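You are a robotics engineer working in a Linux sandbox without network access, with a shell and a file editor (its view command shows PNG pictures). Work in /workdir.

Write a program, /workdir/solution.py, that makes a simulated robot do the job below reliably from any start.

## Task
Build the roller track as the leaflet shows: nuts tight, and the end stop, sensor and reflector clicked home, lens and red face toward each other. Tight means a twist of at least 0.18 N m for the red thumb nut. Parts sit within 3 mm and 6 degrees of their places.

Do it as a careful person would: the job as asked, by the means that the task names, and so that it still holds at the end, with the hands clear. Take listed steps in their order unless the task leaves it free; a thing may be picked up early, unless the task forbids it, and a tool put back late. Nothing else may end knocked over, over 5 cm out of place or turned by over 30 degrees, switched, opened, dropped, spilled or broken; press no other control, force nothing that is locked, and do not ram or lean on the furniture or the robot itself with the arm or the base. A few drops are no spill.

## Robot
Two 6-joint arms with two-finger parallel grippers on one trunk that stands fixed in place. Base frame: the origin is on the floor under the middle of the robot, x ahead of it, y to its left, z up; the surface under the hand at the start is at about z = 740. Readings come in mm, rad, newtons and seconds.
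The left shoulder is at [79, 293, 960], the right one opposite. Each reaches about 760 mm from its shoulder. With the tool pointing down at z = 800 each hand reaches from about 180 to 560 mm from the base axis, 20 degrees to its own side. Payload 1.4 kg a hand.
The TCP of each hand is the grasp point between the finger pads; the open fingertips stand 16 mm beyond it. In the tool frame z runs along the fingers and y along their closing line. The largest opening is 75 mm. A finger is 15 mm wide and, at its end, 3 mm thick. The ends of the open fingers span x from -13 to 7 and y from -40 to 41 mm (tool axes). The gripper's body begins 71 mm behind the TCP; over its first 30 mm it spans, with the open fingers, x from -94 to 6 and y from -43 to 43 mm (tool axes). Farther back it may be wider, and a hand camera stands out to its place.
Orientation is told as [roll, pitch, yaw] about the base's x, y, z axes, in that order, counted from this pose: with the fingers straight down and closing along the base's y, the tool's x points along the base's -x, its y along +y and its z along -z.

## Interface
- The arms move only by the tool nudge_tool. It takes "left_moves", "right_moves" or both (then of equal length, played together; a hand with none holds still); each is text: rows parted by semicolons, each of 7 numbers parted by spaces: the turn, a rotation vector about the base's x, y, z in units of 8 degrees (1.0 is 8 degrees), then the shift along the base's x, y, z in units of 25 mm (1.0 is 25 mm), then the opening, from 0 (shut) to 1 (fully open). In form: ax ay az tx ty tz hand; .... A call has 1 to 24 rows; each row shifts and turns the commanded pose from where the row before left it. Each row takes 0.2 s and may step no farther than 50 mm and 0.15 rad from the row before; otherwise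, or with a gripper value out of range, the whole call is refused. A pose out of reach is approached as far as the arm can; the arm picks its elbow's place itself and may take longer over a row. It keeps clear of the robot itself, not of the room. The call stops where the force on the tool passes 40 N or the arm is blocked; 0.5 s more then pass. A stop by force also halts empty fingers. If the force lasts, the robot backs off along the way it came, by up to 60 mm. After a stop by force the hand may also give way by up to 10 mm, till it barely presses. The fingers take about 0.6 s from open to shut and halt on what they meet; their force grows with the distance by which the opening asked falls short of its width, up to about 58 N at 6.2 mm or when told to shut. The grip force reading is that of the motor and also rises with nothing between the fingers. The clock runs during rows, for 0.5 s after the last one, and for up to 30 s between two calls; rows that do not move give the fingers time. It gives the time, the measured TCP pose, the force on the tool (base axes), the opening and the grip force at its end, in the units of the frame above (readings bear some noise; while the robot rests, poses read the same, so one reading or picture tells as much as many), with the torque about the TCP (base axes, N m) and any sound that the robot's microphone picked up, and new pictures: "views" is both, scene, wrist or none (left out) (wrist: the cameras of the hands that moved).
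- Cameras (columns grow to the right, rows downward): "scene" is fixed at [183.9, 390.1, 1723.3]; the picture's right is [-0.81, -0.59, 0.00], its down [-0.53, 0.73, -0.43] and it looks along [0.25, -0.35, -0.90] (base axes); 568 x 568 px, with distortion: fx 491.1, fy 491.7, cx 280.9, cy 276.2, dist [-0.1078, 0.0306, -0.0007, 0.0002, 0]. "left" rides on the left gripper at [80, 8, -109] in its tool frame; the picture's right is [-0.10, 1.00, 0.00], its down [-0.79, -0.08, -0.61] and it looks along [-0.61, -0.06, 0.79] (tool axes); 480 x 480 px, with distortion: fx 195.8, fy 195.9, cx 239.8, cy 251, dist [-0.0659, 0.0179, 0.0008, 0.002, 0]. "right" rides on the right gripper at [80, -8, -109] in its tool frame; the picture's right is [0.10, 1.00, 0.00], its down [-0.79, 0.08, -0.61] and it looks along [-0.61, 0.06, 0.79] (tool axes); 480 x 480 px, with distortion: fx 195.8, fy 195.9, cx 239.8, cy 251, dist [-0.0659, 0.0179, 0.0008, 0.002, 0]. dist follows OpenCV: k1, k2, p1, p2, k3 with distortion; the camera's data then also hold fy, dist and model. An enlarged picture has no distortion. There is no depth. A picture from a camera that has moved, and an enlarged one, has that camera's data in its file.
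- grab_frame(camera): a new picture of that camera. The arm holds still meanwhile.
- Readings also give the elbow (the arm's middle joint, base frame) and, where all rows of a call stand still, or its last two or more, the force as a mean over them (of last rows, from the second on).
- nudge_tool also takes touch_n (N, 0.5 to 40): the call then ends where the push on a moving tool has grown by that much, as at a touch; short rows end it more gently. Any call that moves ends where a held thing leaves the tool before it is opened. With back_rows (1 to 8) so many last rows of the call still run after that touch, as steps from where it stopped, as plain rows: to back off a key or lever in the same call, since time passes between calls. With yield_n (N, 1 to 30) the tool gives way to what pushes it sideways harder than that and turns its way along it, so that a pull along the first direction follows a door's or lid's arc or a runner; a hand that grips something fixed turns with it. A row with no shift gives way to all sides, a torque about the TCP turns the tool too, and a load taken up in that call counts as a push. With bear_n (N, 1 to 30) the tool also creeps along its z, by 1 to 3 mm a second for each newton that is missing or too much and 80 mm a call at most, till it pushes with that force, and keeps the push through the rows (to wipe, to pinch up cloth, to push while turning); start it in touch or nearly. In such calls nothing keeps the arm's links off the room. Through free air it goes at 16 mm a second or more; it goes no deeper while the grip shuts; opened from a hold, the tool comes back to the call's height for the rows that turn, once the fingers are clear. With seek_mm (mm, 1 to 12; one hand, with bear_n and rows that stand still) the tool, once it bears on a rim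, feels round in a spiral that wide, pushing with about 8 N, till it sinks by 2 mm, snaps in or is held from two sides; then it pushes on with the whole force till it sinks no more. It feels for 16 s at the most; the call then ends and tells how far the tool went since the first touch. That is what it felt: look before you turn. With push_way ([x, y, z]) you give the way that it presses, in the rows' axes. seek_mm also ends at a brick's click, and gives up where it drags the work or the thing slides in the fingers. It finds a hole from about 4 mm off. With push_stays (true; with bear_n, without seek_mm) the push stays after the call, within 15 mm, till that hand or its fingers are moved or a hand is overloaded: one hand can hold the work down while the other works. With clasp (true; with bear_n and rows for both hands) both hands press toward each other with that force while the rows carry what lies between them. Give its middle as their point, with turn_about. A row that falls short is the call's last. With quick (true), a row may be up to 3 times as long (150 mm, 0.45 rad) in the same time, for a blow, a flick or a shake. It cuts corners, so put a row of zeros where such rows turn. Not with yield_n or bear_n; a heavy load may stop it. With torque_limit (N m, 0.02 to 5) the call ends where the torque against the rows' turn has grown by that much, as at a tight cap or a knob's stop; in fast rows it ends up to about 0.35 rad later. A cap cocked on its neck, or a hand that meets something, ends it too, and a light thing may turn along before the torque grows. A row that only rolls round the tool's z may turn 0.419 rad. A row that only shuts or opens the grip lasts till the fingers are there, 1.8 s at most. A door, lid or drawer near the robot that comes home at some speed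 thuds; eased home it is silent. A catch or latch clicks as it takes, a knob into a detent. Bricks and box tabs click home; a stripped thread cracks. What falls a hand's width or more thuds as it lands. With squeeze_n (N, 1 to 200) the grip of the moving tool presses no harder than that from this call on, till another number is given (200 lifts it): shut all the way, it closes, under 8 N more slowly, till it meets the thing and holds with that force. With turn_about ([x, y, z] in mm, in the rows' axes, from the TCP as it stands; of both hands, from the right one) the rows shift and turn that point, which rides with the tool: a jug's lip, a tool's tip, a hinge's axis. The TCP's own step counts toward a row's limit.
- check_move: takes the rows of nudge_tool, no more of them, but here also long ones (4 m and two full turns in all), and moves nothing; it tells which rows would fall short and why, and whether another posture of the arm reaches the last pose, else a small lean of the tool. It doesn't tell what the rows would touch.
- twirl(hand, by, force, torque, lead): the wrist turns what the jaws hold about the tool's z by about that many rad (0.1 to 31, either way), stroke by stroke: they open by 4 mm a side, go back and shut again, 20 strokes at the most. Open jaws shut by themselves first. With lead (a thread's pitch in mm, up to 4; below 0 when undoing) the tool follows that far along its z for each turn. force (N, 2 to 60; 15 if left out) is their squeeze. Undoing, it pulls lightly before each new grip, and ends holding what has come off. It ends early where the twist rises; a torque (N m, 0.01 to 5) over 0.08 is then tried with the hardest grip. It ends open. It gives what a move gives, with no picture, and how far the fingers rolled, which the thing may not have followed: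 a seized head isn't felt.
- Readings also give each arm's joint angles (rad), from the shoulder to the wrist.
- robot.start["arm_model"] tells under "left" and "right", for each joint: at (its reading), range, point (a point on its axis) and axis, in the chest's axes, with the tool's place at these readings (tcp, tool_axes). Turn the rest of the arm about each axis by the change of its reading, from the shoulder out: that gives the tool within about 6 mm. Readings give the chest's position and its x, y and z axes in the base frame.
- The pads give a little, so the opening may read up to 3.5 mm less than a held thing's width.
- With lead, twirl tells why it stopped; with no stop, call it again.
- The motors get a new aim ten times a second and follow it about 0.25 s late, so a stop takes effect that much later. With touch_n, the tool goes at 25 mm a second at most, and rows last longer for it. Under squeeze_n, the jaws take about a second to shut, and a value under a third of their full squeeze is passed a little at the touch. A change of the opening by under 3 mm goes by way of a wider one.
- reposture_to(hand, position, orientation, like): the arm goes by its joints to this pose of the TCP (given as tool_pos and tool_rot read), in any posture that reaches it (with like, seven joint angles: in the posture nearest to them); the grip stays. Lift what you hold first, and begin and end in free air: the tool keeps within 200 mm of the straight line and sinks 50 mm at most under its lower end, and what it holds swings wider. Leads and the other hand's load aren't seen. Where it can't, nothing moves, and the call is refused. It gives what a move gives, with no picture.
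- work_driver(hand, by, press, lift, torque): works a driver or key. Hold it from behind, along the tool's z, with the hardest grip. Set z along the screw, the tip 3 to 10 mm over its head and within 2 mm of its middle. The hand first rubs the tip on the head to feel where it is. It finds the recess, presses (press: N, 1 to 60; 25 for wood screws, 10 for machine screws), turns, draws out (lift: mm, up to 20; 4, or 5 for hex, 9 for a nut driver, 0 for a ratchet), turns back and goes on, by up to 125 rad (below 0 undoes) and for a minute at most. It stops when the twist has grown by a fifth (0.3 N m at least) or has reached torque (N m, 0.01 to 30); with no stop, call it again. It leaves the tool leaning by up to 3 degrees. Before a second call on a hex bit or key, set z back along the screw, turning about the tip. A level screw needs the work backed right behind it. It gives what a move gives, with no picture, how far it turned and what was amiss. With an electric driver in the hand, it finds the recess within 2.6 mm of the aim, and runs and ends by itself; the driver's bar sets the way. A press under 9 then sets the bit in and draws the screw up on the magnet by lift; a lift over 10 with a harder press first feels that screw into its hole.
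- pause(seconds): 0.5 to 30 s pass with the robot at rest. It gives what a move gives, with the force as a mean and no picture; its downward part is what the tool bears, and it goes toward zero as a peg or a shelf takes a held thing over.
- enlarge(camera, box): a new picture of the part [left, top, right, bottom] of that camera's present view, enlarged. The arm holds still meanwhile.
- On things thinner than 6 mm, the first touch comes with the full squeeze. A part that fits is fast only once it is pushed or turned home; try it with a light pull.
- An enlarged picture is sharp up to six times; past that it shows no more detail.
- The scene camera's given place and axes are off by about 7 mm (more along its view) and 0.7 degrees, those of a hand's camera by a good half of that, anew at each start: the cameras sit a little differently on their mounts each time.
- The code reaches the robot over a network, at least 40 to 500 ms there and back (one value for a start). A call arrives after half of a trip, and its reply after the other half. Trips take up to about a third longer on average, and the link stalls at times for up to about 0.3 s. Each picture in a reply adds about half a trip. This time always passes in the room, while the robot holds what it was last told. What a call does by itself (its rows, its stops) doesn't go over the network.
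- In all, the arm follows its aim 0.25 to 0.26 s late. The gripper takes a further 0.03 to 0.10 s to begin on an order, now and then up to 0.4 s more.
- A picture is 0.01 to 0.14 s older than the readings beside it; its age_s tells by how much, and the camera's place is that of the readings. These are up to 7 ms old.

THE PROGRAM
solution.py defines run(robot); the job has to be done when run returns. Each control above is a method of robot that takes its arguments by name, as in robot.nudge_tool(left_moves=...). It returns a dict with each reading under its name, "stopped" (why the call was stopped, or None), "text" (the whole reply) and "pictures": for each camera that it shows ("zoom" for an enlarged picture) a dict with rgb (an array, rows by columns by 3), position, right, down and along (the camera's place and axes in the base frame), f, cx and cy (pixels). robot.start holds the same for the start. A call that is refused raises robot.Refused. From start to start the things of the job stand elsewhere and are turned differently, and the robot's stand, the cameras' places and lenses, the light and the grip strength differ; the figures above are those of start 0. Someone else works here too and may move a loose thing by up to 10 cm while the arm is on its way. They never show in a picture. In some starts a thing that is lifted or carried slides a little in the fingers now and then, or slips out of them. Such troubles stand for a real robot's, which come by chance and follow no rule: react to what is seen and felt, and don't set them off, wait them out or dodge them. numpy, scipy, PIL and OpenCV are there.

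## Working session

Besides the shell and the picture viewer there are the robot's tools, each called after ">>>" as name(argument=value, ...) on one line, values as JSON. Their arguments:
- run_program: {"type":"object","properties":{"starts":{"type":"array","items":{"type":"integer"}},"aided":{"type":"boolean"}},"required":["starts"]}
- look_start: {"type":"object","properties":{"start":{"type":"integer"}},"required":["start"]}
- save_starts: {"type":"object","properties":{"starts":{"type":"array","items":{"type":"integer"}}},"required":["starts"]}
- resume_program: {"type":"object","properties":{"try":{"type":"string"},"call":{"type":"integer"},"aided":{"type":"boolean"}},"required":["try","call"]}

Start 0 reads:
time_s: 0.0
left_tool_pos: [350.8, 180.7, 958.0]
left_tool_rot: [0.003, -0.005, -0.005]
left_wrist_force: [0.1, -0.4, -0.5]
left_wrist_torque: [-0.03, -0.02, -0.02]
left_gripper_width: 75.0
left_grip_force: 0.0
left_joint angles: [0.346, 0.319, 0.0, 1.539, 1.278, 1.576, 0.34]
left_elbow: [157.1, 264.9, 1210.9]
right_tool_pos: [274.6, -445.1, 1011.6]
right_tool_rot: [-0.012, 0.004, -0.002]
right_wrist_force: [0.0, 0.4, -0.5]
right_wrist_torque: [0.0, -0.02, -0.01]
right_gripper_width: 75.0
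right_grip_force: 0.0
right_joint angles: [-0.504, 0.096, 0.0, 1.6, 1.443, 1.585, -0.503]
right_elbow: [99.9, -322.1, 1223.1]
chest position: [0.0, -0.0, 959.8]
chest axes: [[1.0, 0.0, 0.0], [0.0, 1.0, 0.0], [0.0, 0.0, 1.0]]
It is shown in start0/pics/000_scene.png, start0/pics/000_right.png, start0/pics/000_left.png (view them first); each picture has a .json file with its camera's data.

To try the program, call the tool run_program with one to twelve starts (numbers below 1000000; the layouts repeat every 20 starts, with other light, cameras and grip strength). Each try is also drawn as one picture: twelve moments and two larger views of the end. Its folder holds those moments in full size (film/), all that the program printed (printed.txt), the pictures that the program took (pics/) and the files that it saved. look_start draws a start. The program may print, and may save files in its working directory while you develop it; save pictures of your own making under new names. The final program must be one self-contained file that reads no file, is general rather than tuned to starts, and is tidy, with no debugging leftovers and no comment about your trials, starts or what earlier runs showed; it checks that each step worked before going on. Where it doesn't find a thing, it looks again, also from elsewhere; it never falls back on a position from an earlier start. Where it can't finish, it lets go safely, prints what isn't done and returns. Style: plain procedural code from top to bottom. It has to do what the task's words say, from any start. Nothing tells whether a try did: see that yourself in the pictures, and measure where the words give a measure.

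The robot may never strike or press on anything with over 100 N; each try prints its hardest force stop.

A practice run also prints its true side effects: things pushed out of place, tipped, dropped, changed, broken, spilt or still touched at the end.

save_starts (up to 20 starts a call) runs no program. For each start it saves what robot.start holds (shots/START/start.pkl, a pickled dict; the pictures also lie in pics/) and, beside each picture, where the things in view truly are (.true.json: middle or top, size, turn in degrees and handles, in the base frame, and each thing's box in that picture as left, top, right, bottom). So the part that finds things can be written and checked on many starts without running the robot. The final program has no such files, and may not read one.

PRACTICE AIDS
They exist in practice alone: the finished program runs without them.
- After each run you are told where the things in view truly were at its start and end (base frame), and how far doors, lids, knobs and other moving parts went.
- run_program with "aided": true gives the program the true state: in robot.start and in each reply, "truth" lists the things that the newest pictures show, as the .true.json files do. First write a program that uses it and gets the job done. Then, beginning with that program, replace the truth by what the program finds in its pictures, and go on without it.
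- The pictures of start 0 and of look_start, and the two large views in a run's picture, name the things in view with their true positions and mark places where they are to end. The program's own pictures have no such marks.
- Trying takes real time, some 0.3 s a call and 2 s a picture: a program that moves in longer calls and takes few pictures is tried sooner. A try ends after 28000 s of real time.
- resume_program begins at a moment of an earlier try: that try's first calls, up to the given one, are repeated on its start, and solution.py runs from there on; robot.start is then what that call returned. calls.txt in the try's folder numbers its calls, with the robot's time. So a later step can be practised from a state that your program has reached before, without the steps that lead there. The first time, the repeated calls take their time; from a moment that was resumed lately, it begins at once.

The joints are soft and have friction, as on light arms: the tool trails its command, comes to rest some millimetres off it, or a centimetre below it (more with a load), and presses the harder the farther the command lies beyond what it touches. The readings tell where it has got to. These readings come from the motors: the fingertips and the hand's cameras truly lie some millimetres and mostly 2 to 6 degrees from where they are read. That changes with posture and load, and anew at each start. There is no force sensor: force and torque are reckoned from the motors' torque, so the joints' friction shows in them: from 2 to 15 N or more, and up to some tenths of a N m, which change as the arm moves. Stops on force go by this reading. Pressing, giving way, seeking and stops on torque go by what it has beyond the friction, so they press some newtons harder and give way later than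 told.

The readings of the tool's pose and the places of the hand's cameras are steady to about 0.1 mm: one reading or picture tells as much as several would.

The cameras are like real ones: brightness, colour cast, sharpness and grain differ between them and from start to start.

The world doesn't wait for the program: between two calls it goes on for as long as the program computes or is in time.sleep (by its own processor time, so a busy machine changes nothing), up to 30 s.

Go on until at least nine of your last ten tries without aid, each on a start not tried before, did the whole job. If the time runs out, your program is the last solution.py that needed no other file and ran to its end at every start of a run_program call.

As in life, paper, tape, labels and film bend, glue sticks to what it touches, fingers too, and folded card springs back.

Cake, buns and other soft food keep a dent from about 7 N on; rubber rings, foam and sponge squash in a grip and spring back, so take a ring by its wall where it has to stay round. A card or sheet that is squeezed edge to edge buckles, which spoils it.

```bash
cd /workdir; ls -laR . | head -50; cat start0/pics/*.json; nproc; free -g; python3 -c "import cv2, scipy, numpy; print(cv2.__version__, scipy.__version__, numpy.__version__)"
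```

```text
.:
total 16
drwxr-xr-x  4 agent agent 4096 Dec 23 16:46 .
drwxr-xr-x 22 root  root  4096 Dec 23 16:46 ..
drwxr-xr-x  2 agent agent 4096 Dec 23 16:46 pics
drwxr-xr-x  3 agent agent 4096 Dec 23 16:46 start0

./pics:
total 8
drwxr-xr-x 2 agent agent 4096 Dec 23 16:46 .
drwxr-xr-x 4 agent agent 4096 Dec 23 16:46 ..

./start0:
total 12
drwxr-xr-x 3 agent agent 4096 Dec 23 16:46 .
drwxr-xr-x 4 agent agent 4096 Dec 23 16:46 ..
drwxr-xr-x 2 agent agent 4096 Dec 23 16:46 pics

./start0/pics:
total 1136
drwxr-xr-x 2 agent agent   4096 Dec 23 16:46 .
drwxr-xr-x 3 agent agent   4096 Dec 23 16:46 ..
-rw-r--r-- 1 agent agent    272 Jan  1  1970 000_left.json
-rw-r--r-- 1 agent agent 350327 Jan  1  1970 000_left.png
-rw-r--r-- 1 agent agent    273 Jan  1  1970 000_right.json
-rw-r--r-- 1 agent agent 290171 Jan  1  1970 000_right.png
-rw-r--r-- 1 agent agent    274 Jan  1  1970 000_scene.json
-rw-r--r-- 1 agent agent 495884 Jan  1  1970 000_scene.png
{"position": [271.0, 189.2, 1067.9], "right": [0.1021, 0.9947, 0.0065], "down": [0.784, -0.0844, 0.615], "along": [0.6123, -0.0577, -0.7885], "f": 195.8, "cx": 239.8, "cy": 251.0, "fy": 195.9, "dist": [-0.0659, 0.0179, 0.0008, 0.002, 0], "model": "radial", "age_s": 0.031}{"position": [195.3, -450.9, 1121.3], "right": [-0.097, 0.9952, -0.0101], "down": [0.7907, 0.0833, 0.6065], "along": [0.6044, 0.0509, -0.795], "f": 195.8, "cx": 239.8, "cy": 251.0, "fy": 195.9, "dist": [-0.0659, 0.0179, 0.0008, 0.002, 0], "model": "radial", "age_s": 0.043}{"position": [183.9, 390.1, 1723.3], "right": [-0.8104, -0.5859, 0.0], "down": [-0.5284, 0.731, -0.4317], "along": [0.2529, -0.3499, -0.902], "f": 491.1, "cx": 280.9, "cy": 276.2, "fy": 491.7, "dist": [-0.1078, 0.0306, -0.0007, 0.0002, 0], "model": "radial", "age_s": 0.053}2
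               total        used        free      shared  buff/cache   available
Mem:               3           0           3           0           0           3
Swap:              0           0           0
4.12.0 1.16.1 2.3.5
```

View /workdir/start0/pics/000_scene.png

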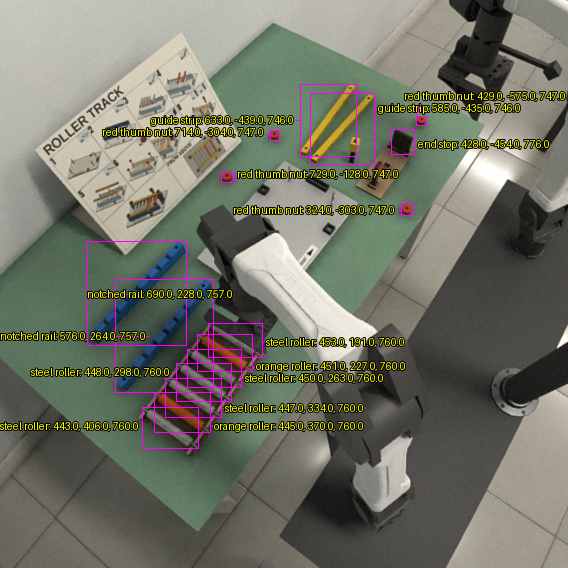

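View /workdir/start0/pics/000_right.png

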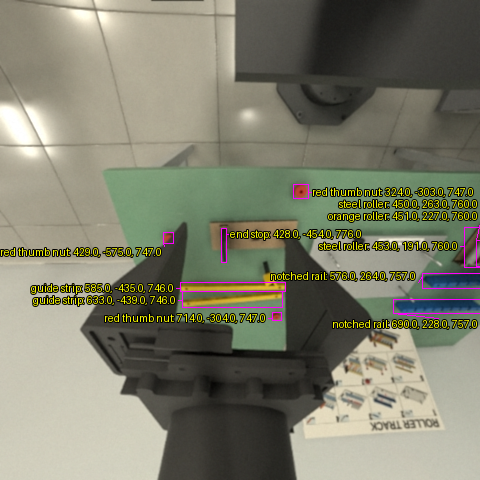

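View /workdir/start0/pics/000_left.png

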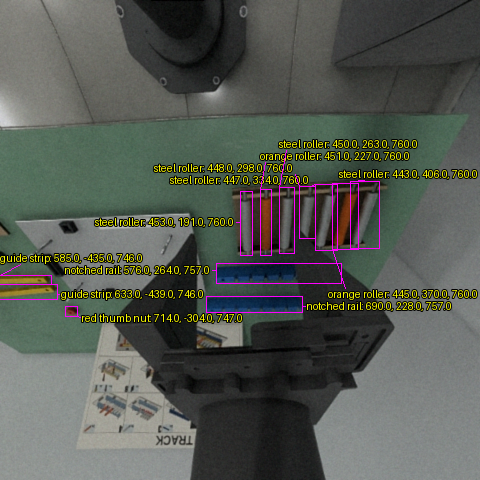

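>>> save_starts(starts=[0,1,2,3,4,5,6,7,8,9,10,11,12,13,14,15,16,17,18,19])

```text
shots/0: start.pkl, pics/000_scene.true.json, pics/000_right.true.json, pics/000_left.true.json
shots/1: start.pkl, pics/000_scene.true.json, pics/000_right.true.json, pics/000_left.true.json
shots/2: start.pkl, pics/000_scene.true.json, pics/000_right.true.json, pics/000_left.true.json
shots/3: start.pkl, pics/000_scene.true.json, pics/000_right.true.json, pics/000_left.true.json
shots/4: start.pkl, pics/000_scene.true.json, pics/000_right.true.json, pics/000_left.true.json
shots/5: start.pkl, pics/000_scene.true.json, pics/000_right.true.json, pics/000_left.true.json
shots/6: start.pkl, pics/000_scene.true.json, pics/000_right.true.json, pics/000_left.true.json
shots/7: start.pkl, pics/000_scene.true.json, pics/000_right.true.json, pics/000_left.true.json
shots/8: start.pkl, pics/000_scene.true.json, pics/000_right.true.json, pics/000_left.true.json
shots/9: start.pkl, pics/000_scene.true.json, pics/000_right.true.json, pics/000_left.true.json
shots/10: start.pkl, pics/000_scene.true.json, pics/000_right.true.json, pics/000_left.true.json
shots/11: start.pkl, pics/000_scene.true.json, pics/000_right.true.json, pics/000_left.true.json
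shots/12: start.pkl, pics/000_scene.true.json, pics/000_right.true.json, pics/000_left.true.json
shots/13: start.pkl, pics/000_scene.true.json, pics/000_right.true.json, pics/000_left.true.json
shots/14: start.pkl, pics/000_scene.true.json, pics/000_right.true.json, pics/000_left.true.json
shots/15: start.pkl, pics/000_scene.true.json, pics/000_right.true.json, pics/000_left.true.json
shots/16: start.pkl, pics/000_scene.true.json, pics/000_right.true.json, pics/000_left.true.json
shots/17: start.pkl, pics/000_scene.true.json, pics/000_right.true.json, pics/000_left.true.json
shots/18: start.pkl, pics/000_scene.true.json, pics/000_right.true.json, pics/000_left.true.json
shots/19: start.pkl, pics/000_scene.true.json, pics/000_right.true.json, pics/000_left.true.json
```

```bash
cd /workdir; ls -la shots/0 shots/0/pics; cat shots/0/pics/000_scene.true.json; echo; cat shots/1/pics/000_scene.true.json; python3 -c "
import pickle
d=pickle.load(open('shots/0/start.pkl','rb'))
for k,v in d.items():
    if k=='pictures':
        for c,p in v.items(): print(c,{a:(b if a!='rgb' else b.shape) for a,b in p.items()})
    else: print(k,':',v)
"
```

```text
shots/0:
total 2316
drwxr-xr-x  3 agent agent    4096 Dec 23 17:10 .
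drwxr-xr-x 22 agent agent    4096 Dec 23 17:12 ..
drwxr-xr-x  2 agent agent    4096 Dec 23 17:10 pics
-rw-r--r--  1 agent agent 2355279 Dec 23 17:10 start.pkl

shots/0/pics:
total 1148
drwxr-xr-x 2 agent agent   4096 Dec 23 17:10 .
drwxr-xr-x 3 agent agent   4096 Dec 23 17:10 ..
-rw-r--r-- 1 agent agent    272 Jan  1  1970 000_left.json
-rw-r--r-- 1 agent agent 356530 Jan  1  1970 000_left.png
-rw-r--r-- 1 agent agent   2664 Jan  1  1970 000_left.true.json
-rw-r--r-- 1 agent agent    273 Jan  1  1970 000_right.json
-rw-r--r-- 1 agent agent 283695 Jan  1  1970 000_right.png
-rw-r--r-- 1 agent agent   2639 Jan  1  1970 000_right.true.json
-rw-r--r-- 1 agent agent    274 Jan  1  1970 000_scene.json
-rw-r--r-- 1 agent agent 492093 Jan  1  1970 000_scene.png
-rw-r--r-- 1 agent agent   2781 Jan  1  1970 000_scene.true.json
{"time_s": 0.0, "things": [{"name": "notched rail", "centre": [576.0, 264.0, 757.0], "size": [280.0, 16.0, 34.0], "yaw": 90.0, "tilt": 0, "foot_top_z": [740.0, 774.0], "box": [115, 279, 213, 392]}, {"name": "guide strip", "centre": [585.0, -435.0, 746.0], "size": [280.0, 16.0, 12.0], "yaw": -91.0, "tilt": 0, "foot_top_z": [740.0, 752.0], "box": [310, 93, 374, 164]}, {"name": "notched rail", "centre": [690.0, 228.0, 757.0], "size": [280.0, 16.0, 34.0], "yaw": -92.0, "tilt": 0, "foot_top_z": [740.0, 774.0], "box": [87, 241, 186, 345]}, {"name": "guide strip", "centre": [633.0, -439.0, 746.0], "size": [280.0, 16.0, 12.0], "yaw": -85.0, "tilt": 0, "foot_top_z": [740.0, 752.0], "box": [300, 84, 356, 156]}, {"name": "steel roller", "centre": [447.0, 334.0, 760.0], "size": [18.0, 18.0, 134.0], "yaw": -87.0, "tilt": 90, "foot_top_z": [750.0, 771.0], "box": [165, 378, 221, 417]}, {"name": "steel roller", "centre": [443.0, 406.0, 760.0], "size": [18.0, 18.0, 134.0], "yaw":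 -87.0, "tilt": 90, "foot_top_z": [750.0, 771.0], "box": [142, 407, 198, 448]}, {"name": "steel roller", "centre": [453.0, 191.0, 760.0], "size": [18.0, 18.0, 134.0], "yaw": -87.0, "tilt": 90, "foot_top_z": [750.0, 771.0], "box": [208, 323, 262, 357]}, {"name": "steel roller", "centre": [448.0, 298.0, 760.0], "size": [18.0, 18.0, 134.0], "yaw": -87.0, "tilt": 90, "foot_top_z": [750.0, 771.0], "box": [176, 363, 231, 401]}, {"name": "orange roller", "centre": [451.0, 227.0, 760.0], "size": [18.0, 18.0, 134.0], "yaw": -87.0, "tilt": 90, "foot_top_z": [750.0, 771.0], "box": [197, 334, 252, 371]}, {"name": "steel roller", "centre": [450.0, 263.0, 760.0], "size": [18.0, 18.0, 134.0], "yaw": -87.0, "tilt": 90, "foot_top_z": [750.0, 771.0], "box": [187, 349, 241, 387]}, {"name": "orange roller", "centre": [445.0, 370.0, 760.0], "size": [18.0, 18.0, 134.0], "yaw": -87.0, "tilt": 90, "foot_top_z": [750.0, 771.0], "box": [154, 392, 210, 432]}, {"name": "red thumb nut", "centre": [714.0, -304.0, 747.0], "size": [26.0, 26.0, 15.0], "yaw": -17.0, "tilt": 0, "foot_top_z": [740.0, 755.0], "box": [270, 130, 279, 140]}, {"name": "red thumb nut", "centre": [729.0, -128.0, 747.0], "size": [26.0, 26.0, 15.0], "yaw": 149.0, "tilt": 0, "foot_top_z": [740.0, 755.0], "box": [221, 172, 233, 182]}, {"name": "red thumb nut", "centre": [324.0, -303.0, 747.0], "size": [26.0, 26.0, 15.0], "yaw": 20.0, "tilt": 0, "foot_top_z": [740.0, 755.0], "box": [401, 203, 412, 215]}, {"name": "red thumb nut", "centre": [429.0, -575.0, 747.0], "size": [26.0, 26.0, 15.0], "yaw": -2.0, "tilt": 0, "foot_top_z": [740.0, 755.0], "box": [416, 116, 426, 125]}, {"name": "end stop", "centre": [428.0, -454.0, 776.0], "size": [8.0, 50.0, 60.0], "yaw": -89.0, "tilt": 0, "foot_top_z": [746.0, 806.0], "box": [391, 129, 414, 154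]}]}
{"time_s": 0.0, "things": [{"name": "notched rail", "centre": [699.0, 367.0, 757.0], "size": [280.0, 16.0, 34.0], "yaw": 83.0, "tilt": 0, "foot_top_z": [740.0, 774.0], "box": [85, 243, 192, 313]}, {"name": "guide strip", "centre": [745.0, -322.0, 746.0], "size": [280.0, 16.0, 12.0], "yaw": -96.0, "tilt": 0, "foot_top_z": [740.0, 752.0], "box": [284, 114, 358, 159]}, {"name": "notched rail", "centre": [575.0, 439.0, 757.0], "size": [280.0, 16.0, 34.0], "yaw": -64.0, "tilt": 0, "foot_top_z": [740.0, 774.0], "box": [109, 274, 179, 387]}, {"name": "guide strip", "centre": [584.0, -351.0, 746.0], "size": [280.0, 16.0, 12.0], "yaw": 94.0, "tilt": 0, "foot_top_z": [740.0, 752.0], "box": [336, 131, 399, 187]}, {"name": "steel roller", "centre": [390.0, 458.0, 760.0], "size": [18.0, 18.0, 134.0], "yaw": -89.0, "tilt": 90, "foot_top_z": [750.0, 771.0], "box": [169, 368, 211, 413]}, {"name": "steel roller", "centre": [388.0, 530.0, 760.0], "size": [18.0, 18.0, 134.0], "yaw": -89.0, "tilt": 90, "foot_top_z": [750.0, 771.0], "box": [143, 391, 184, 438]}, {"name": "steel roller", "centre": [393.0, 315.0, 760.0], "size": [18.0, 18.0, 134.0], "yaw": -89.0, "tilt": 90, "foot_top_z": [750.0, 771.0], "box": [218, 326, 261, 368]}, {"name": "steel roller", "centre": [390.0, 422.0, 760.0], "size": [18.0, 18.0, 134.0], "yaw": -89.0, "tilt": 90, "foot_top_z": [750.0, 771.0], "box": [182, 358, 224, 401]}, {"name": "orange roller", "centre": [392.0, 350.0, 760.0], "size": [18.0, 18.0, 134.0], "yaw": -89.0, "tilt": 90, "foot_top_z": [750.0, 771.0], "box": [207, 336, 249, 378]}, {"name": "steel roller", "centre": [391.0, 387.0, 760.0], "size": [18.0, 18.0, 134.0], "yaw": -89.0, "tilt": 90, "foot_top_z": [750.0, 771.0], "box": [194, 347, 236, 390]}, {"name": "orange roller", "centre": [389.0, 494.0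, 760.0], "size": [18.0, 18.0, 134.0], "yaw": -89.0, "tilt": 90, "foot_top_z": [750.0, 771.0], "box": [156, 379, 197, 425]}, {"name": "red thumb nut", "centre": [368.0, -212.0, 747.0], "size": [26.0, 26.0, 15.0], "yaw": -75.0, "tilt": 0, "foot_top_z": [740.0, 755.0], "box": [392, 220, 403, 230]}, {"name": "red thumb nut", "centre": [345.0, -321.0, 747.0], "size": [26.0, 26.0, 15.0], "yaw": -101.0, "tilt": 0, "foot_top_z": [740.0, 755.0], "box": [424, 203, 434, 213]}, {"name": "red thumb nut", "centre": [380.0, 31.0, 747.0], "size": [26.0, 26.0, 15.0], "yaw": -146.0, "tilt": 0, "foot_top_z": [740.0, 755.0]}, {"name": "red thumb nut", "centre": [641.0, -171.0, 747.0], "size": [26.0, 26.0, 15.0], "yaw": -104.0, "tilt": 0, "foot_top_z": [740.0, 755.0], "box": [307, 173, 317, 182]}, {"name": "end stop", "centre": [470.0, -338.0, 776.0], "size": [8.0, 50.0, 60.0], "yaw": -105.0, "tilt": 0, "foot_top_z": [746.0, 806.0], "box": [390, 160, 408, 186]}]}stopped : None
text : time_s: 0.0
left_tool_pos: [350.8, 180.7, 958.0]
left_tool_rot: [0.003, -0.005, -0.005]
left_wrist_force: [0.1, -0.4, -0.5]
left_wrist_torque: [-0.03, -0.02, -0.02]
left_gripper_width: 75.0
left_grip_force: 0.0
left_joint angles: [0.346, 0.319, 0.0, 1.539, 1.278, 1.576, 0.34]
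left_elbow: [157.1, 264.9, 1210.9]
right_tool_pos: [274.6, -445.1, 1011.6]
right_tool_rot: [-0.012, 0.004, -0.002]
right_wrist_force: [0.0, 0.4, -0.5]
right_wrist_torque: [0.0, -0.02, -0.01]
right_gripper_width: 75.0
right_grip_force: 0.0
right_joint angles: [-0.504, 0.096, 0.0, 1.6, 1.443, 1.585, -0.503]
right_elbow: [99.9, -322.1, 1223.1]
chest position: [0.0, -0.0, 959.8]
chest axes: [[1.0, 0.0, 0.0], [0.0, 1.0, 0.0], [0.0, 0.0, 1.0]]
time_s : 0.0
left_tool_pos : [350.8, 180.7, 958.0]
left_tool_rot : [0.003, -0.005, -0.005]
left_wrist_force : [0.1, -0.4, -0.5]
left_wrist_torque : [-0.03, -0.02, -0.02]
left_gripper_width : 75.0
left_grip_force : 0.0
left_joint angles : [0.346, 0.319, 0.0, 1.539, 1.278, 1.576, 0.34]
left_elbow : [157.1, 264.9, 1210.9]
right_tool_pos : [274.6, -445.1, 1011.6]
right_tool_rot : [-0.012, 0.004, -0.002]
right_wrist_force : [0.0, 0.4, -0.5]
right_wrist_torque : [0.0, -0.02, -0.01]
right_gripper_width : 75.0
right_grip_force : 0.0
right_joint angles : [-0.504, 0.096, 0.0, 1.6, 1.443, 1.585, -0.503]
right_elbow : [99.9, -322.1, 1223.1]
chest position : [0.0, -0.0, 959.8]
chest axes : [[1.0, 0.0, 0.0], [0.0, 1.0, 0.0], [0.0, 0.0, 1.0]]
scene {'position': array([ 183.9,  390.1, 1723.3]), 'right': array([-0.8104, -0.5859,  0.    ]), 'down': array([-0.5284,  0.731 , -0.4317]), 'along': array([ 0.2529, -0.3499, -0.902 ]), 'f': 491.1, 'cx': 280.9, 'cy': 276.2, 'fy': 491.7, 'dist': array([-0.1078,  0.0306, -0.0007,  0.0002,  0.    ]), 'model': 'radial', 'age_s': 0.053, 'rgb': (568, 568, 3)}
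right {'position': array([ 195.3, -450.9, 1121.3]), 'right': array([-0.097 ,  0.9952, -0.0101]), 'down': array([0.7907, 0.0833, 0.6065]), 'along': array([ 0.6044,  0.0509, -0.795 ]), 'f': 195.8, 'cx': 239.8, 'cy': 251.0, 'fy': 195.9, 'dist': array([-0.0659,  0.0179,  0.0008,  0.002 ,  0.    ]), 'model': 'radial', 'age_s': 0.043, 'rgb': (480, 480, 3)}
left {'position': array([ 271. ,  189.2, 1067.9]), 'right': array([0.1021, 0.9947, 0.0065]), 'down': array([ 0.784 , -0.0844,  0.615 ]), 'along': array([ 0.6123, -0.0577, -0.7885]), 'f': 195.8, 'cx': 239.8, 'cy': 251.0, 'fy': 195.9, 'dist': array([-0.0659,  0.0179,  0.0008,  0.002 ,  0.    ]), 'model': 'radial', 'age_s': 0.031, 'rgb': (480, 480, 3)}
arm_model : {'left': {'at': [0.3454, 0.31887, 0.0, 1.54025, 1.27828, 1.57638, 0.33964], 'range': [[-2.58309, 3.01942], [-1.53589, 2.05949], [0.0, 0.0], [0.03491, 3.05433], [-1.53589, 1.53589], [0.03491, 3.10669], [-2.05949, 2.05949]], 'point': [[60.0, 300.0, -40.9], [78.8, 293.2, 0.0], [78.8, 293.2, 0.0], [156.7, 265.2, 250.7], [393.8, 179.9, 238.5], [431.2, 166.4, 164.7], [394.3, 179.9, 129.2]], 'axis': [[0.0, 0.0, -1.0], [0.3386, 0.9409, 0.0], [0.0, 0.0, 0.0], [0.3386, 0.9409, 0.0], [0.3386, 0.9409, 0.0], [0.9409, -0.3386, 0.0042], [-0.0058, -0.0038, 1.0]], 'slides': [False, False, False, False, False, False, False], 'tcp': [351.0, 180.7, -2.0], 'tool_axes': [[-1.0, 0.0059, -0.0058], [0.0058, 1.0, 0.0038], [0.0058, 0.0038, -1.0]]}, 'right': {'at': [-0.5044, 0.09564, 0.0, 1.60029, 1.44304, 1.58389, -0.50283], 'range': [[-2.58309, 3.01942], [-1.53589, 2.05949], [0.0, 0.0], [0.03491, 3.05433], [-1.53589, 1.53589], [0.03491, 3.10669], [-2.05949, 2.05949]], 'point': [[60.0, -300.0, -40.9], [77.5, -309.6, 0.0], [77.5, -309.6, 0.0], [99.6, -321.8, 262.8], [319.0, -442.9, 291.7], [353.7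, -462.2, 217.8], [319.0, -443.5, 182.4]], 'axis': [[0.0, 0.0, 1.0], [0.4833, 0.8754, 0.0], [0.0, 0.0, 0.0], [0.4833, 0.8754, 0.0], [0.4833, 0.8754, 0.0], [-0.8754, 0.4833, -0.0027], [-0.004, -0.0128, -0.9999]], 'slides': [False, False, False, False, False, False, False], 'tcp': [274.5, -445.1, 51.6], 'tool_axes': [[-1.0, 0.0016, 0.004], [0.0015, 0.9999, -0.0128], [-0.004, -0.0128, -0.9999]]}}
```

```bash
cd /workdir; mkdir -p tmp; python3 -c "
from PIL import Image
for g in range(5):
    im=Image.new('RGB',(1136,1136))
    for i in range(4):
        im.paste(Image.open(f'shots/{g*4+i}/pics/000_scene.png'),((i%2)*568,(i//2)*568))
    im.save(f'tmp/sc{g}.png')
"
```

```text
(no output)
```

View /workdir/tmp/sc0.png

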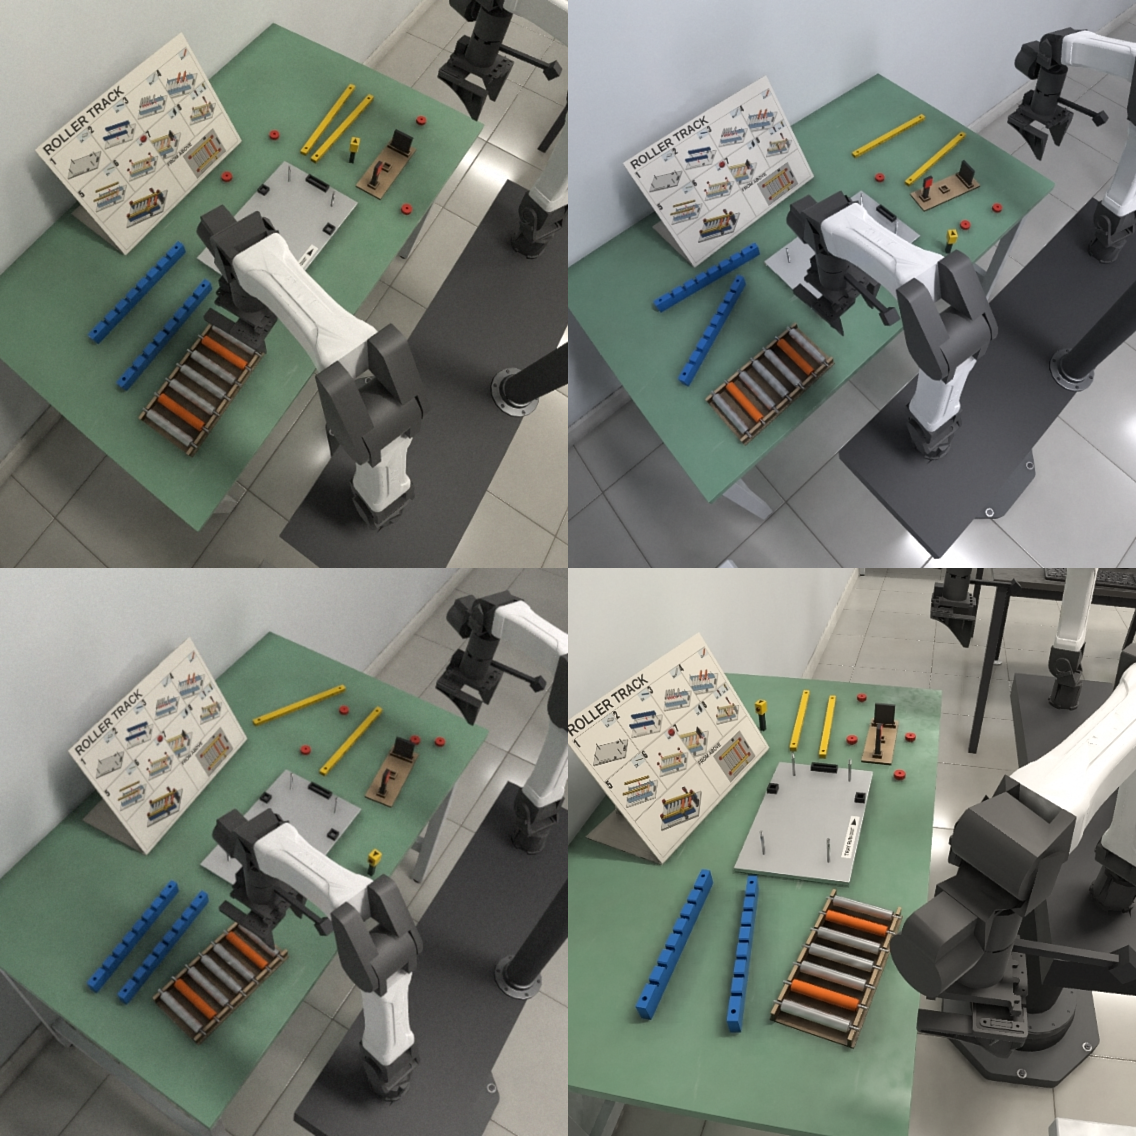

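View /workdir/tmp/sc1.png

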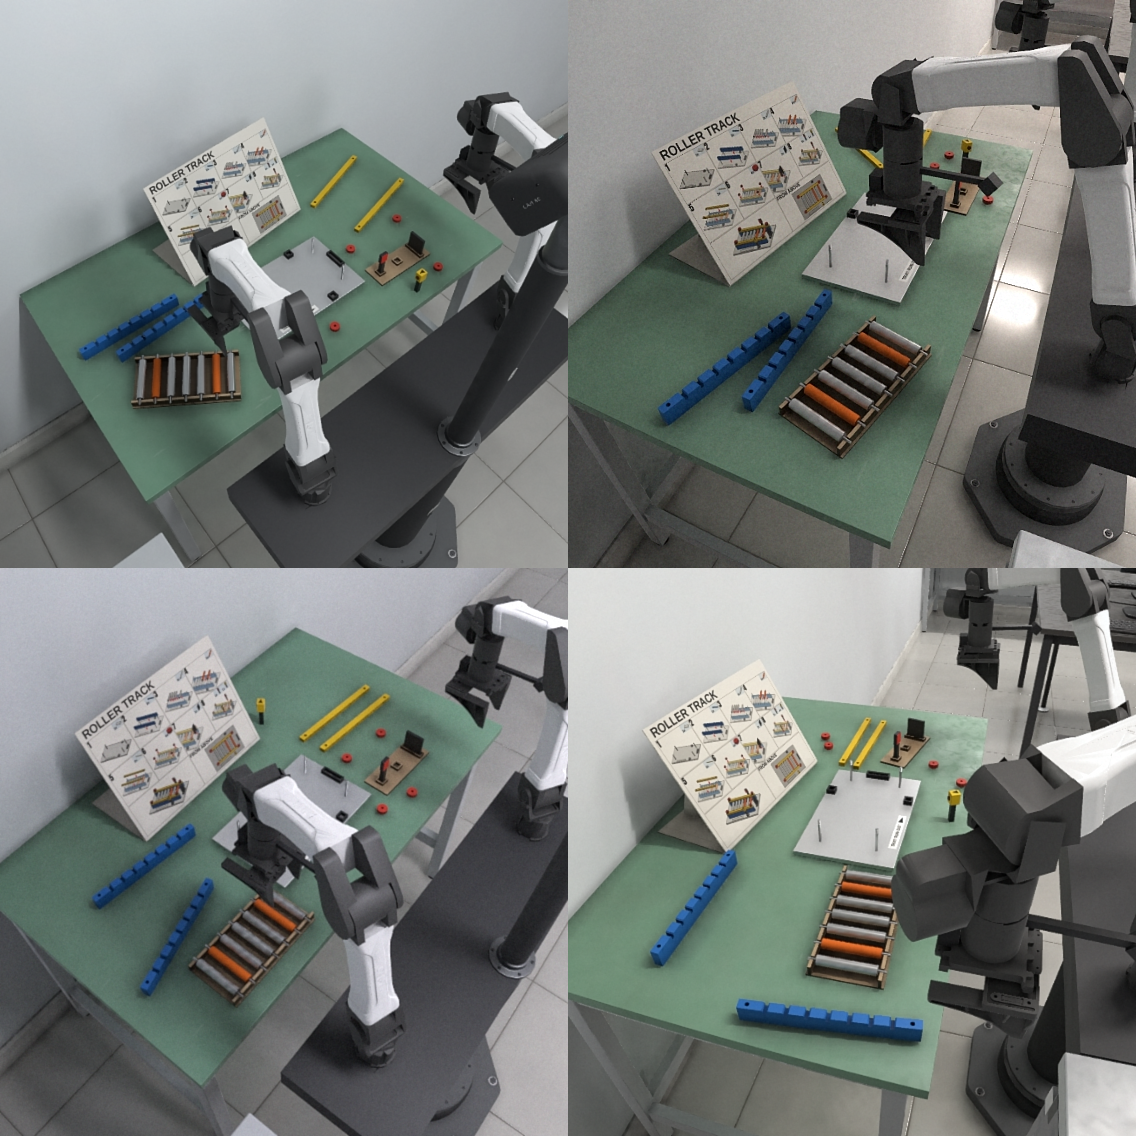

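```bash
cd /workdir; python3 -c "
from PIL import Image
im=Image.new('RGB',(4*420,3*420))
for i in range(12):
    im.paste(Image.open(f'shots/{8+i}/pics/000_scene.png').resize((420,420),Image.LANCZOS),((i%4)*420,(i//4)*420))
im.save(f'tmp/scr.png')
"
python3 - <<'E'
import json,pickle,numpy as np
for s in range(20):
    d=pickle.load(open(f'shots/{s}/start.pkl','rb'))
    p=d['pictures']['scene']
    th={}
    for c in ['scene','left','right']:
        for t in json.load(open(f'shots/{s}/pics/000_{c}.true.json'))['things']:
            th[(t['name'],tuple(t['centre']))]=t
    print(s,'cam',p['position'],p['along'],p['f'],'L',d['left_tool_pos'],'R',d['right_tool_pos'],d['chest position'])
    o={}
    for (n,c),t in th.items(): o.setdefault(n,[]).append((int(c[0]),int(c[1]),int(c[2]),int(t['yaw'])))
    print('   ',{k:(v if 'roller' not in k else v[:1]) for k,v in o.items()})
E
```

```text
0 cam [ 183.9  390.1 1723.3] [ 0.2529 -0.3499 -0.902 ] 491.1 L [350.8, 180.7, 958.0] R [274.6, -445.1, 1011.6] [0.0, -0.0, 959.8]
    {'notched rail': [(576, 264, 757, 90), (690, 228, 757, -92)], 'guide strip': [(585, -435, 746, -91), (633, -439, 746, -85)], 'steel roller': [(447, 334, 760, -87)], 'orange roller': [(451, 227, 760, -87)], 'red thumb nut': [(714, -304, 747, -17), (729, -128, 747, 149), (324, -303, 747, 20), (429, -575, 747, -2)], 'end stop': [(428, -454, 776, -89)]}
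1 cam [  15.7  553.3 1730.7] [ 0.3825 -0.3678 -0.8476] 483.1 L [299.5, 255.4, 956.7] R [299.8, -398.5, 953.9] [-0.0, 0.2, 960.0]
    {'notched rail': [(699, 367, 757, 83), (575, 439, 757, -64)], 'guide strip': [(745, -322, 746, -96), (584, -351, 746, 94)], 'steel roller': [(390, 458, 760, -89)], 'orange roller': [(392, 350, 760, -89)], 'red thumb nut': [(368, -212, 747, -75), (345, -321, 747, -101), (380, 31, 747, -146), (641, -171, 747, -104)], 'end stop': [(470, -338, 776, -105)]}
2 cam [  46.7  653.1 1988.6] [ 0.3191 -0.4721 -0.8217] 669.3 L [338.5, 202.1, 958.0] R [277.9, -442.2, 1002.7] [-0.1, 0.1, 959.8]
    {'notched rail': [(575, 289, 757, -88), (643, 306, 757, -87)], 'guide strip': [(562, -432, 746, 89), (742, -462, 746, 64)], 'steel roller': [(446, 310, 760, -98)], 'orange roller': [(430, 203, 760, -98)], 'red thumb nut': [(372, -554, 747, 15), (639, -332, 747, -146), (634, -509, 747, 100), (427, -522, 747, 79)], 'end stop': [(429, -455, 776, -83)]}
3 cam [ 385.   908.3 1480.7] [ 0.1239 -0.7224 -0.6802] 555.4 L [258.5, 590.1, 958.0] R [298.5, -402.3, 956.6] [-0.0, 0.1, 960.0]
    {'notched rail': [(620, 411, 757, -80), (732, 413, 757, -91)], 'guide strip': [(614, -284, 746, -85), (689, -302, 746, -84)], 'steel roller': [(470, 443, 760, -101)], 'orange roller': [(450, 337, 760, -101)], 'red thumb nut': [(405, -258, 747, 15), (417, -99, 747, -89), (549, -430, 747, 40), (543, -221, 747, -170)], 'end stop': [(475, -305, 776, -90)]}
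4 cam [-198.4  573.5 1947.6] [ 0.4993 -0.3869 -0.7753] 565.5 L [352.1, 250.3, 978.7] R [285.5, -430.9, 1016.5] [0.0, -0.1, 960.0]
    {'notched rail': [(692, 376, 757, -90), (638, 305, 757, -86)], 'guide strip': [(622, -450, 746, 105), (791, -413, 746, -71)], 'steel roller': [(496, 371, 760, -123)], 'orange roller': [(437, 281, 760, -123)], 'red thumb nut': [(368, -36, 747, 176), (540, -249, 747, 156), (543, -442, 747, -19), (337, -395, 747, 95)], 'end stop': [(422, -391, 776, -91)]}
5 cam [ 214.4  885.  1451.7] [ 0.3043 -0.6823 -0.6647] 524.9 L [368.4, 249.0, 958.5] R [287.1, -425.1, 955.9] [0.0, 0.1, 960.0]
    {'notched rail': [(566, 374, 757, -92), (642, 456, 757, 74)], 'guide strip': [(590, -422, 746, 93), (754, -376, 746, 141)], 'steel roller': [(437, 427, 760, -104)], 'orange roller': [(411, 322, 760, -104)], 'red thumb nut': [(519, -349, 747, 129), (562, -224, 747, -162), (349, -242, 747, -8), (500, -428, 747, -98)], 'end stop': [(417, -326, 776, -91)]}
6 cam [ -56.3  672.2 1952.1] [ 0.3697 -0.4613 -0.8066] 645.9 L [347.1, 189.8, 957.9] R [267.9, -461.6, 956.6] [-0.1, 0.0, 959.9]
    {'notched rail': [(526, 320, 757, 105), (707, 240, 757, -96)], 'guide strip': [(603, -438, 746, 86), (667, -435, 746, 86)], 'steel roller': [(397, 269, 760, -90)], 'orange roller': [(396, 161, 760, -90)], 'red thumb nut': [(543, -311, 747, -142), (352, -316, 747, 72), (381, -227, 747, -8), (525, -440, 747, 115)], 'end stop': [(427, -437, 776, -92)]}
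7 cam [ 351.1  806.8 1441.7] [ 0.2074 -0.7367 -0.6436] 518.2 L [258.5, 467.1, 979.1] R [332.0, -516.1, 956.8] [0.2, 0.2, 960.0]
    {'notched rail': [(500, 407, 757, 8), (810, 236, 757, -92)], 'guide strip': [(648, -468, 746, -93), (693, -475, 746, -91)], 'steel roller': [(504, 231, 760, -88)], 'orange roller': [(508, 123, 760, -88)], 'red thumb nut': [(783, -470, 747, 27), (459, -390, 747, 68), (378, -319, 747, -141), (757, -418, 747, -14)], 'end stop': [(531, -528, 776, -103)]}
8 cam [-101.9 -638.7 1961.7] [ 0.3763  0.4306 -0.8204] 575.5 L [304.6, 249.5, 1006.2] R [300.6, -400.5, 955.4] [-0.0, -0.0, 959.9]
    {'notched rail': [(541, 359, 757, -93), (735, 349, 757, 178)], 'guide strip': [(609, -408, 746, -88), (686, -141, 746, -84)], 'steel roller': [(404, 365, 760, -98)], 'orange roller': [(389, 258, 760, -98)], 'red thumb nut': [(511, -389, 747, -126), (377, 58, 747, 151), (368, -98, 747, 100), (365, -496, 747, 139)], 'end stop': [(409, -418, 776, -91)]}
9 cam [ -65.  -924.  1775.3] [ 0.3974  0.6354 -0.662 ] 634.6 L [234.3, 494.1, 1000.4] R [284.5, -425.8, 956.7] [0.0, -0.1, 960.1]
    {'notched rail': [(746, 301, 757, -92), (602, 415, 757, -80)], 'guide strip': [(622, -354, 746, -86), (712, -356, 746, 101)], 'steel roller': [(467, 378, 760, -95)], 'orange roller': [(458, 270, 760, -95)], 'red thumb nut': [(412, -71, 747, 125), (378, -316, 747, 44), (449, -417, 747, 18), (553, -415, 747, 6)], 'end stop': [(538, -338, 776, -67)]}
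10 cam [ 136.   569.4 1652.4] [ 0.406  -0.4547 -0.7928] 476.9 L [330.4, 213.2, 957.1] R [282.7, -431.5, 1004.2] [0.1, -0.1, 960.0]
    {'notched rail': [(592, 359, 757, -93), (664, 361, 757, -95)], 'guide strip': [(581, -312, 746, -90), (634, -351, 746, -92)], 'steel roller': [(457, 390, 760, -102)], 'orange roller': [(434, 285, 760, -102)], 'red thumb nut': [(730, -208, 747, -151), (794, -309, 747, -132), (404, -429, 747, -107), (515, -432, 747, -171)], 'end stop': [(514, -338, 776, -71)]}
11 cam [ 353.8 -671.5 1665.7] [ 0.1477  0.5966 -0.7888] 521.4 L [272.4, 576.7, 958.4] R [291.7, -413.2, 954.2] [-0.0, 0.0, 959.9]
    {'notched rail': [(637, 365, 757, 94), (796, 428, 757, -111)], 'guide strip': [(635, -325, 746, -89), (680, -319, 746, 91)], 'steel roller': [(467, 399, 760, -77)], 'orange roller': [(492, 294, 760, -77)], 'red thumb nut': [(580, -370, 747, 58), (534, -257, 747, -153), (382, -220, 747, 134), (459, -405, 747, 120)], 'end stop': [(455, -340, 776, -89)]}
12 cam [ -555.6 -1052.3  2017.8] [ 0.5629  0.5256 -0.6378] 692.4 L [327.5, 267.9, 957.3] R [288.2, -421.2, 955.0] [-0.0, -0.0, 960.1]
    {'notched rail': [(695, 317, 757, -84), (567, 362, 757, -67)], 'guide strip': [(686, -400, 746, -96), (532, -354, 746, 90)], 'steel roller': [(409, 347, 760, -86)], 'orange roller': [(416, 240, 760, -86)], 'red thumb nut': [(609, -364, 747, -118), (348, -204, 747, 105), (335, -493, 747, 119), (343, -371, 747, 56)], 'end stop': [(437, -405, 776, -92)]}
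13 cam [ 114.1  827.  1513.5] [ 0.452  -0.6139 -0.6472] 522.6 L [362.0, 219.4, 958.1] R [284.2, -433.5, 988.7] [-0.1, 0.1, 960.1]
    {'notched rail': [(618, 384, 757, -90), (722, 426, 757, 111)], 'guide strip': [(589, -340, 746, -94), (687, -327, 746, 74)], 'steel roller': [(453, 423, 760, -86)], 'orange roller': [(461, 315, 760, -86)], 'red thumb nut': [(519, -198, 747, 84), (518, -466, 747, -155), (539, -323, 747, 17), (353, -88, 747, -74)], 'end stop': [(431, -372, 776, -89)]}
14 cam [ -80.3  841.8 1912.1] [ 0.4101 -0.5104 -0.7558] 613.2 L [286.9, 167.4, 990.5] R [286.0, -423.8, 955.9] [0.0, 0.1, 960.0]
    {'notched rail': [(584, 423, 757, -87), (685, 432, 757, -87)], 'guide strip': [(617, -273, 746, -93), (742, -335, 746, 107)], 'steel roller': [(403, 436, 760, -73)], 'orange roller': [(435, 332, 760, -73)], 'red thumb nut': [(348, 135, 747, -95), (541, -416, 747, 9), (364, -143, 747, 30), (553, -168, 747, 144)], 'end stop': [(439, -308, 776, -94)]}
15 cam [ -45.9 -859.2 1864. ] [ 0.3385  0.5542 -0.7604] 661.6 L [260.8, 466.5, 956.4] R [267.7, -460.7, 956.3] [-0.0, 0.0, 960.1]
    {'notched rail': [(605, 261, 757, -93), (661, 302, 757, 89)], 'guide strip': [(696, -251, 746, 78), (599, -422, 746, 77)], 'steel roller': [(435, 313, 760, -83)], 'orange roller': [(449, 205, 760, -83)], 'red thumb nut': [(353, -82, 747, -156), (489, -463, 747, 1), (367, -519, 747, -124), (462, -519, 747, -139)], 'end stop': [(425, -455, 776, -90)]}
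16 cam [-205.2 1039.4 2228.5] [ 0.3717 -0.5074 -0.7774] 692.4 L [326.0, 224.2, 957.6] R [295.7, -415.0, 956.5] [0.1, -0.0, 960.1]
    {'notched rail': [(559, 417, 757, 91), (628, 419, 757, -84)], 'guide strip': [(570, -260, 746, -87), (706, -351, 746, -104)], 'steel roller': [(430, 441, 760, -93)], 'orange roller': [(425, 333, 760, -93)], 'red thumb nut': [(491, -410, 747, 111), (505, -202, 747, 148), (348, -296, 747, 111), (507, -271, 747, -119)], 'end stop': [(425, -305, 776, -90)]}
17 cam [-145.7  514.1 1999.9] [ 0.4348 -0.3776 -0.8175] 641.6 L [346.1, 187.7, 958.2] R [279.7, -437.5, 992.0] [0.0, 0.2, 960.1]
    {'notched rail': [(699, 224, 757, 91), (638, 265, 757, -89)], 'guide strip': [(602, -412, 746, -94), (694, -427, 746, 72)], 'steel roller': [(496, 305, 760, -114)], 'orange roller': [(452, 206, 760, -114)], 'red thumb nut': [(677, -95, 747, 167), (343, -83, 747, 88), (685, -212, 747, -94), (401, -540, 747, -11)], 'end stop': [(512, -456, 776, -70)]}
18 cam [ 116.9  670.6 1721.9] [ 0.3499 -0.4938 -0.7961] 405.1 L [328.8, 219.3, 957.6] R [278.9, -441.8, 956.1] [0.1, -0.1, 959.9]
    {'notched rail': [(596, 385, 757, 96), (778, 452, 757, 128)], 'guide strip': [(588, -319, 746, -86), (656, -322, 746, -89)], 'steel roller': [(418, 399, 760, -69)], 'orange roller': [(458, 298, 760, -69)], 'red thumb nut': [(336, -358, 747, 83), (406, -473, 747, -48), (717, -410, 747, -131), (507, -446, 747, -27)], 'end stop': [(421, -341, 776, -97)]}
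19 cam [ 344.7  682.6 1628.9] [ 0.1741 -0.5882 -0.7898] 522.6 L [245.0, 489.5, 978.5] R [281.3, -440.2, 955.6] [0.1, 0.1, 960.1]
    {'notched rail': [(576, 356, 757, -89), (641, 353, 757, -95)], 'guide strip': [(345, -267, 746, 91), (513, -509, 746, 4)], 'steel roller': [(441, 379, 760, -93)], 'orange roller': [(435, 271, 760, -93)], 'red thumb nut': [(332, -454, 747, 2), (645, -259, 747, 41), (692, -188, 747, -123), (591, -317, 747, 126)], 'end stop': [(425, -387, 776, -97)]}
```

View /workdir/tmp/scr.png

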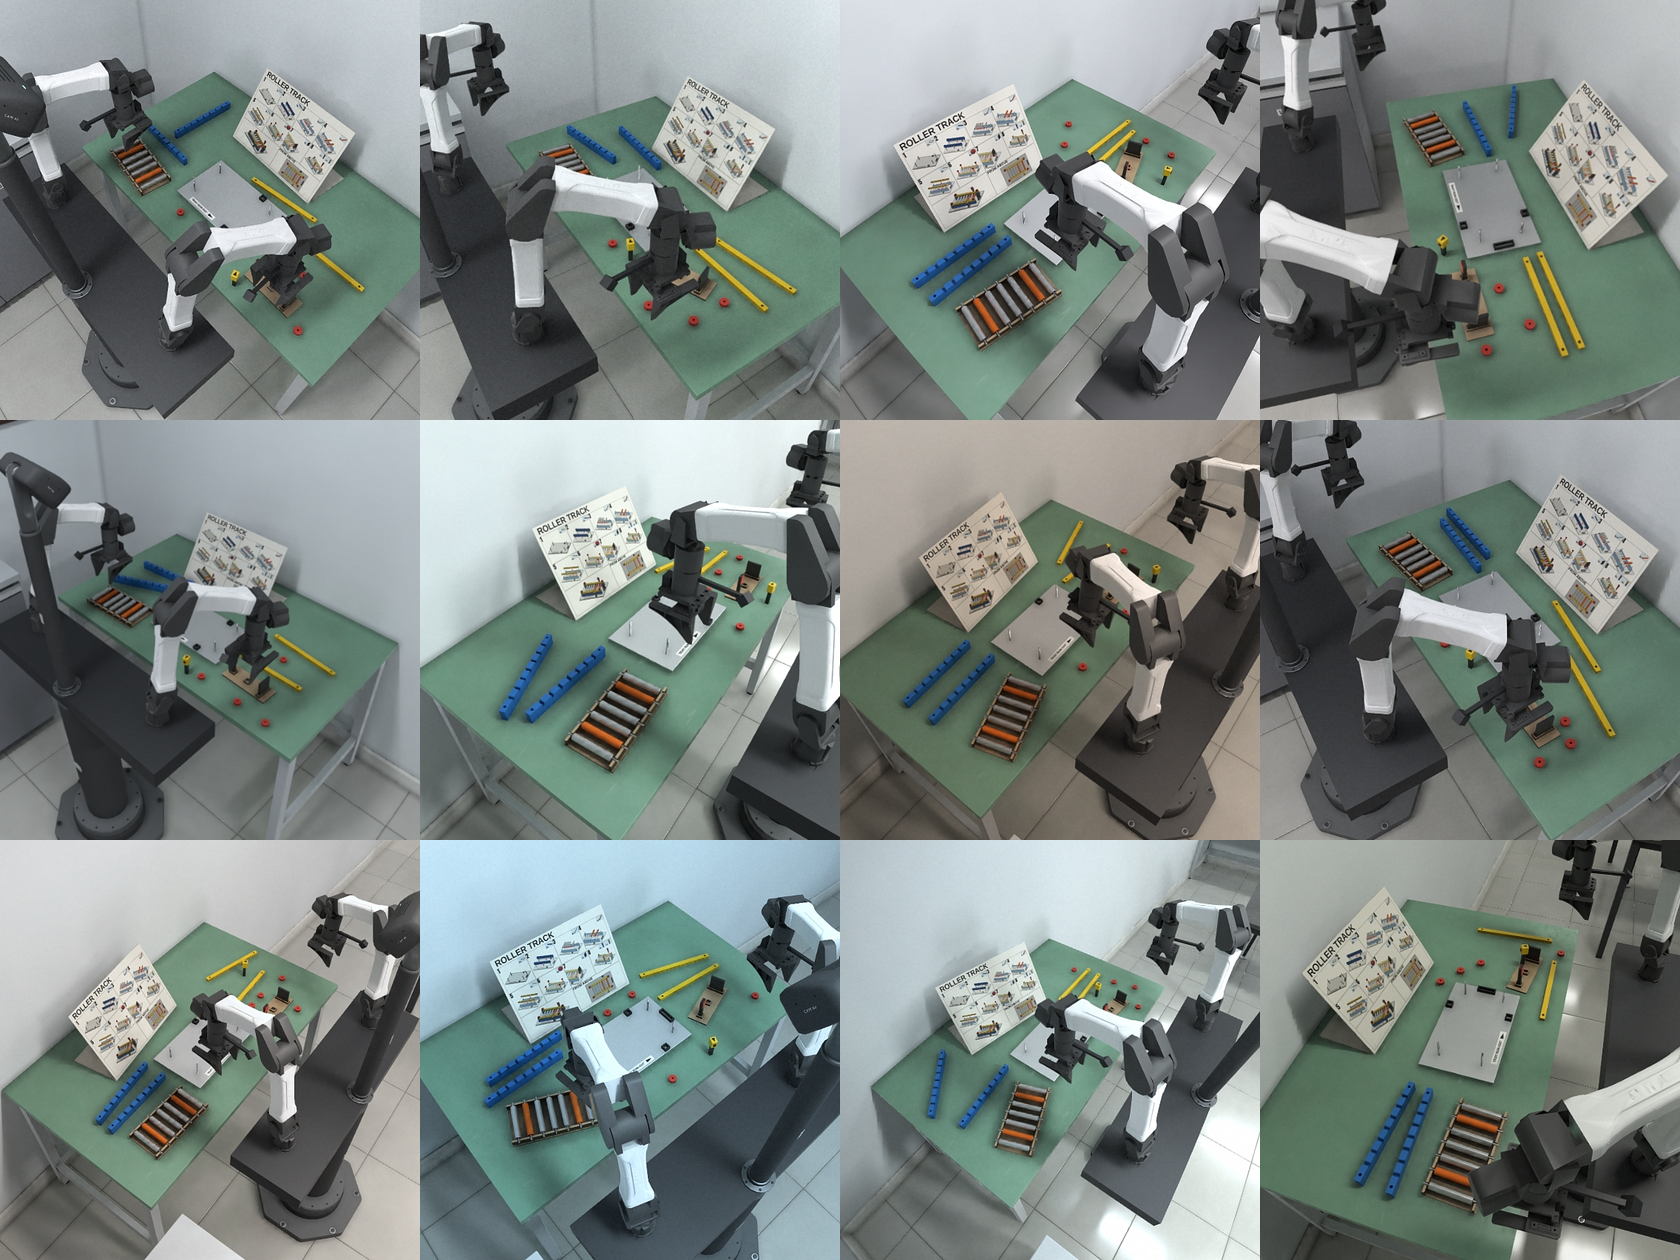

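```bash
cd /workdir; cat > solution.py <<'E'
import numpy as np
def run(robot):
    print(robot.start.get('truth'))
    for box in [(0,50,210,300),(0,60,110,170),(90,60,200,170),(0,150,110,260),(90,150,200,260),(40,190,150,300),(120,130,210,220),(160,170,320,330),(200,170,300,270),(270,120,360,210),(160,110,230,180),(200,320,350,480),(60,290,210,470)]:
        r=robot.enlarge(camera='scene',box=list(box))
        p=r['pictures']['zoom']
        print(box,{k:(v if k!='rgb' else v.shape) for k,v in p.items()})
    print(r['text'])
    print(r.keys())
E
```

```text
(no output)
```

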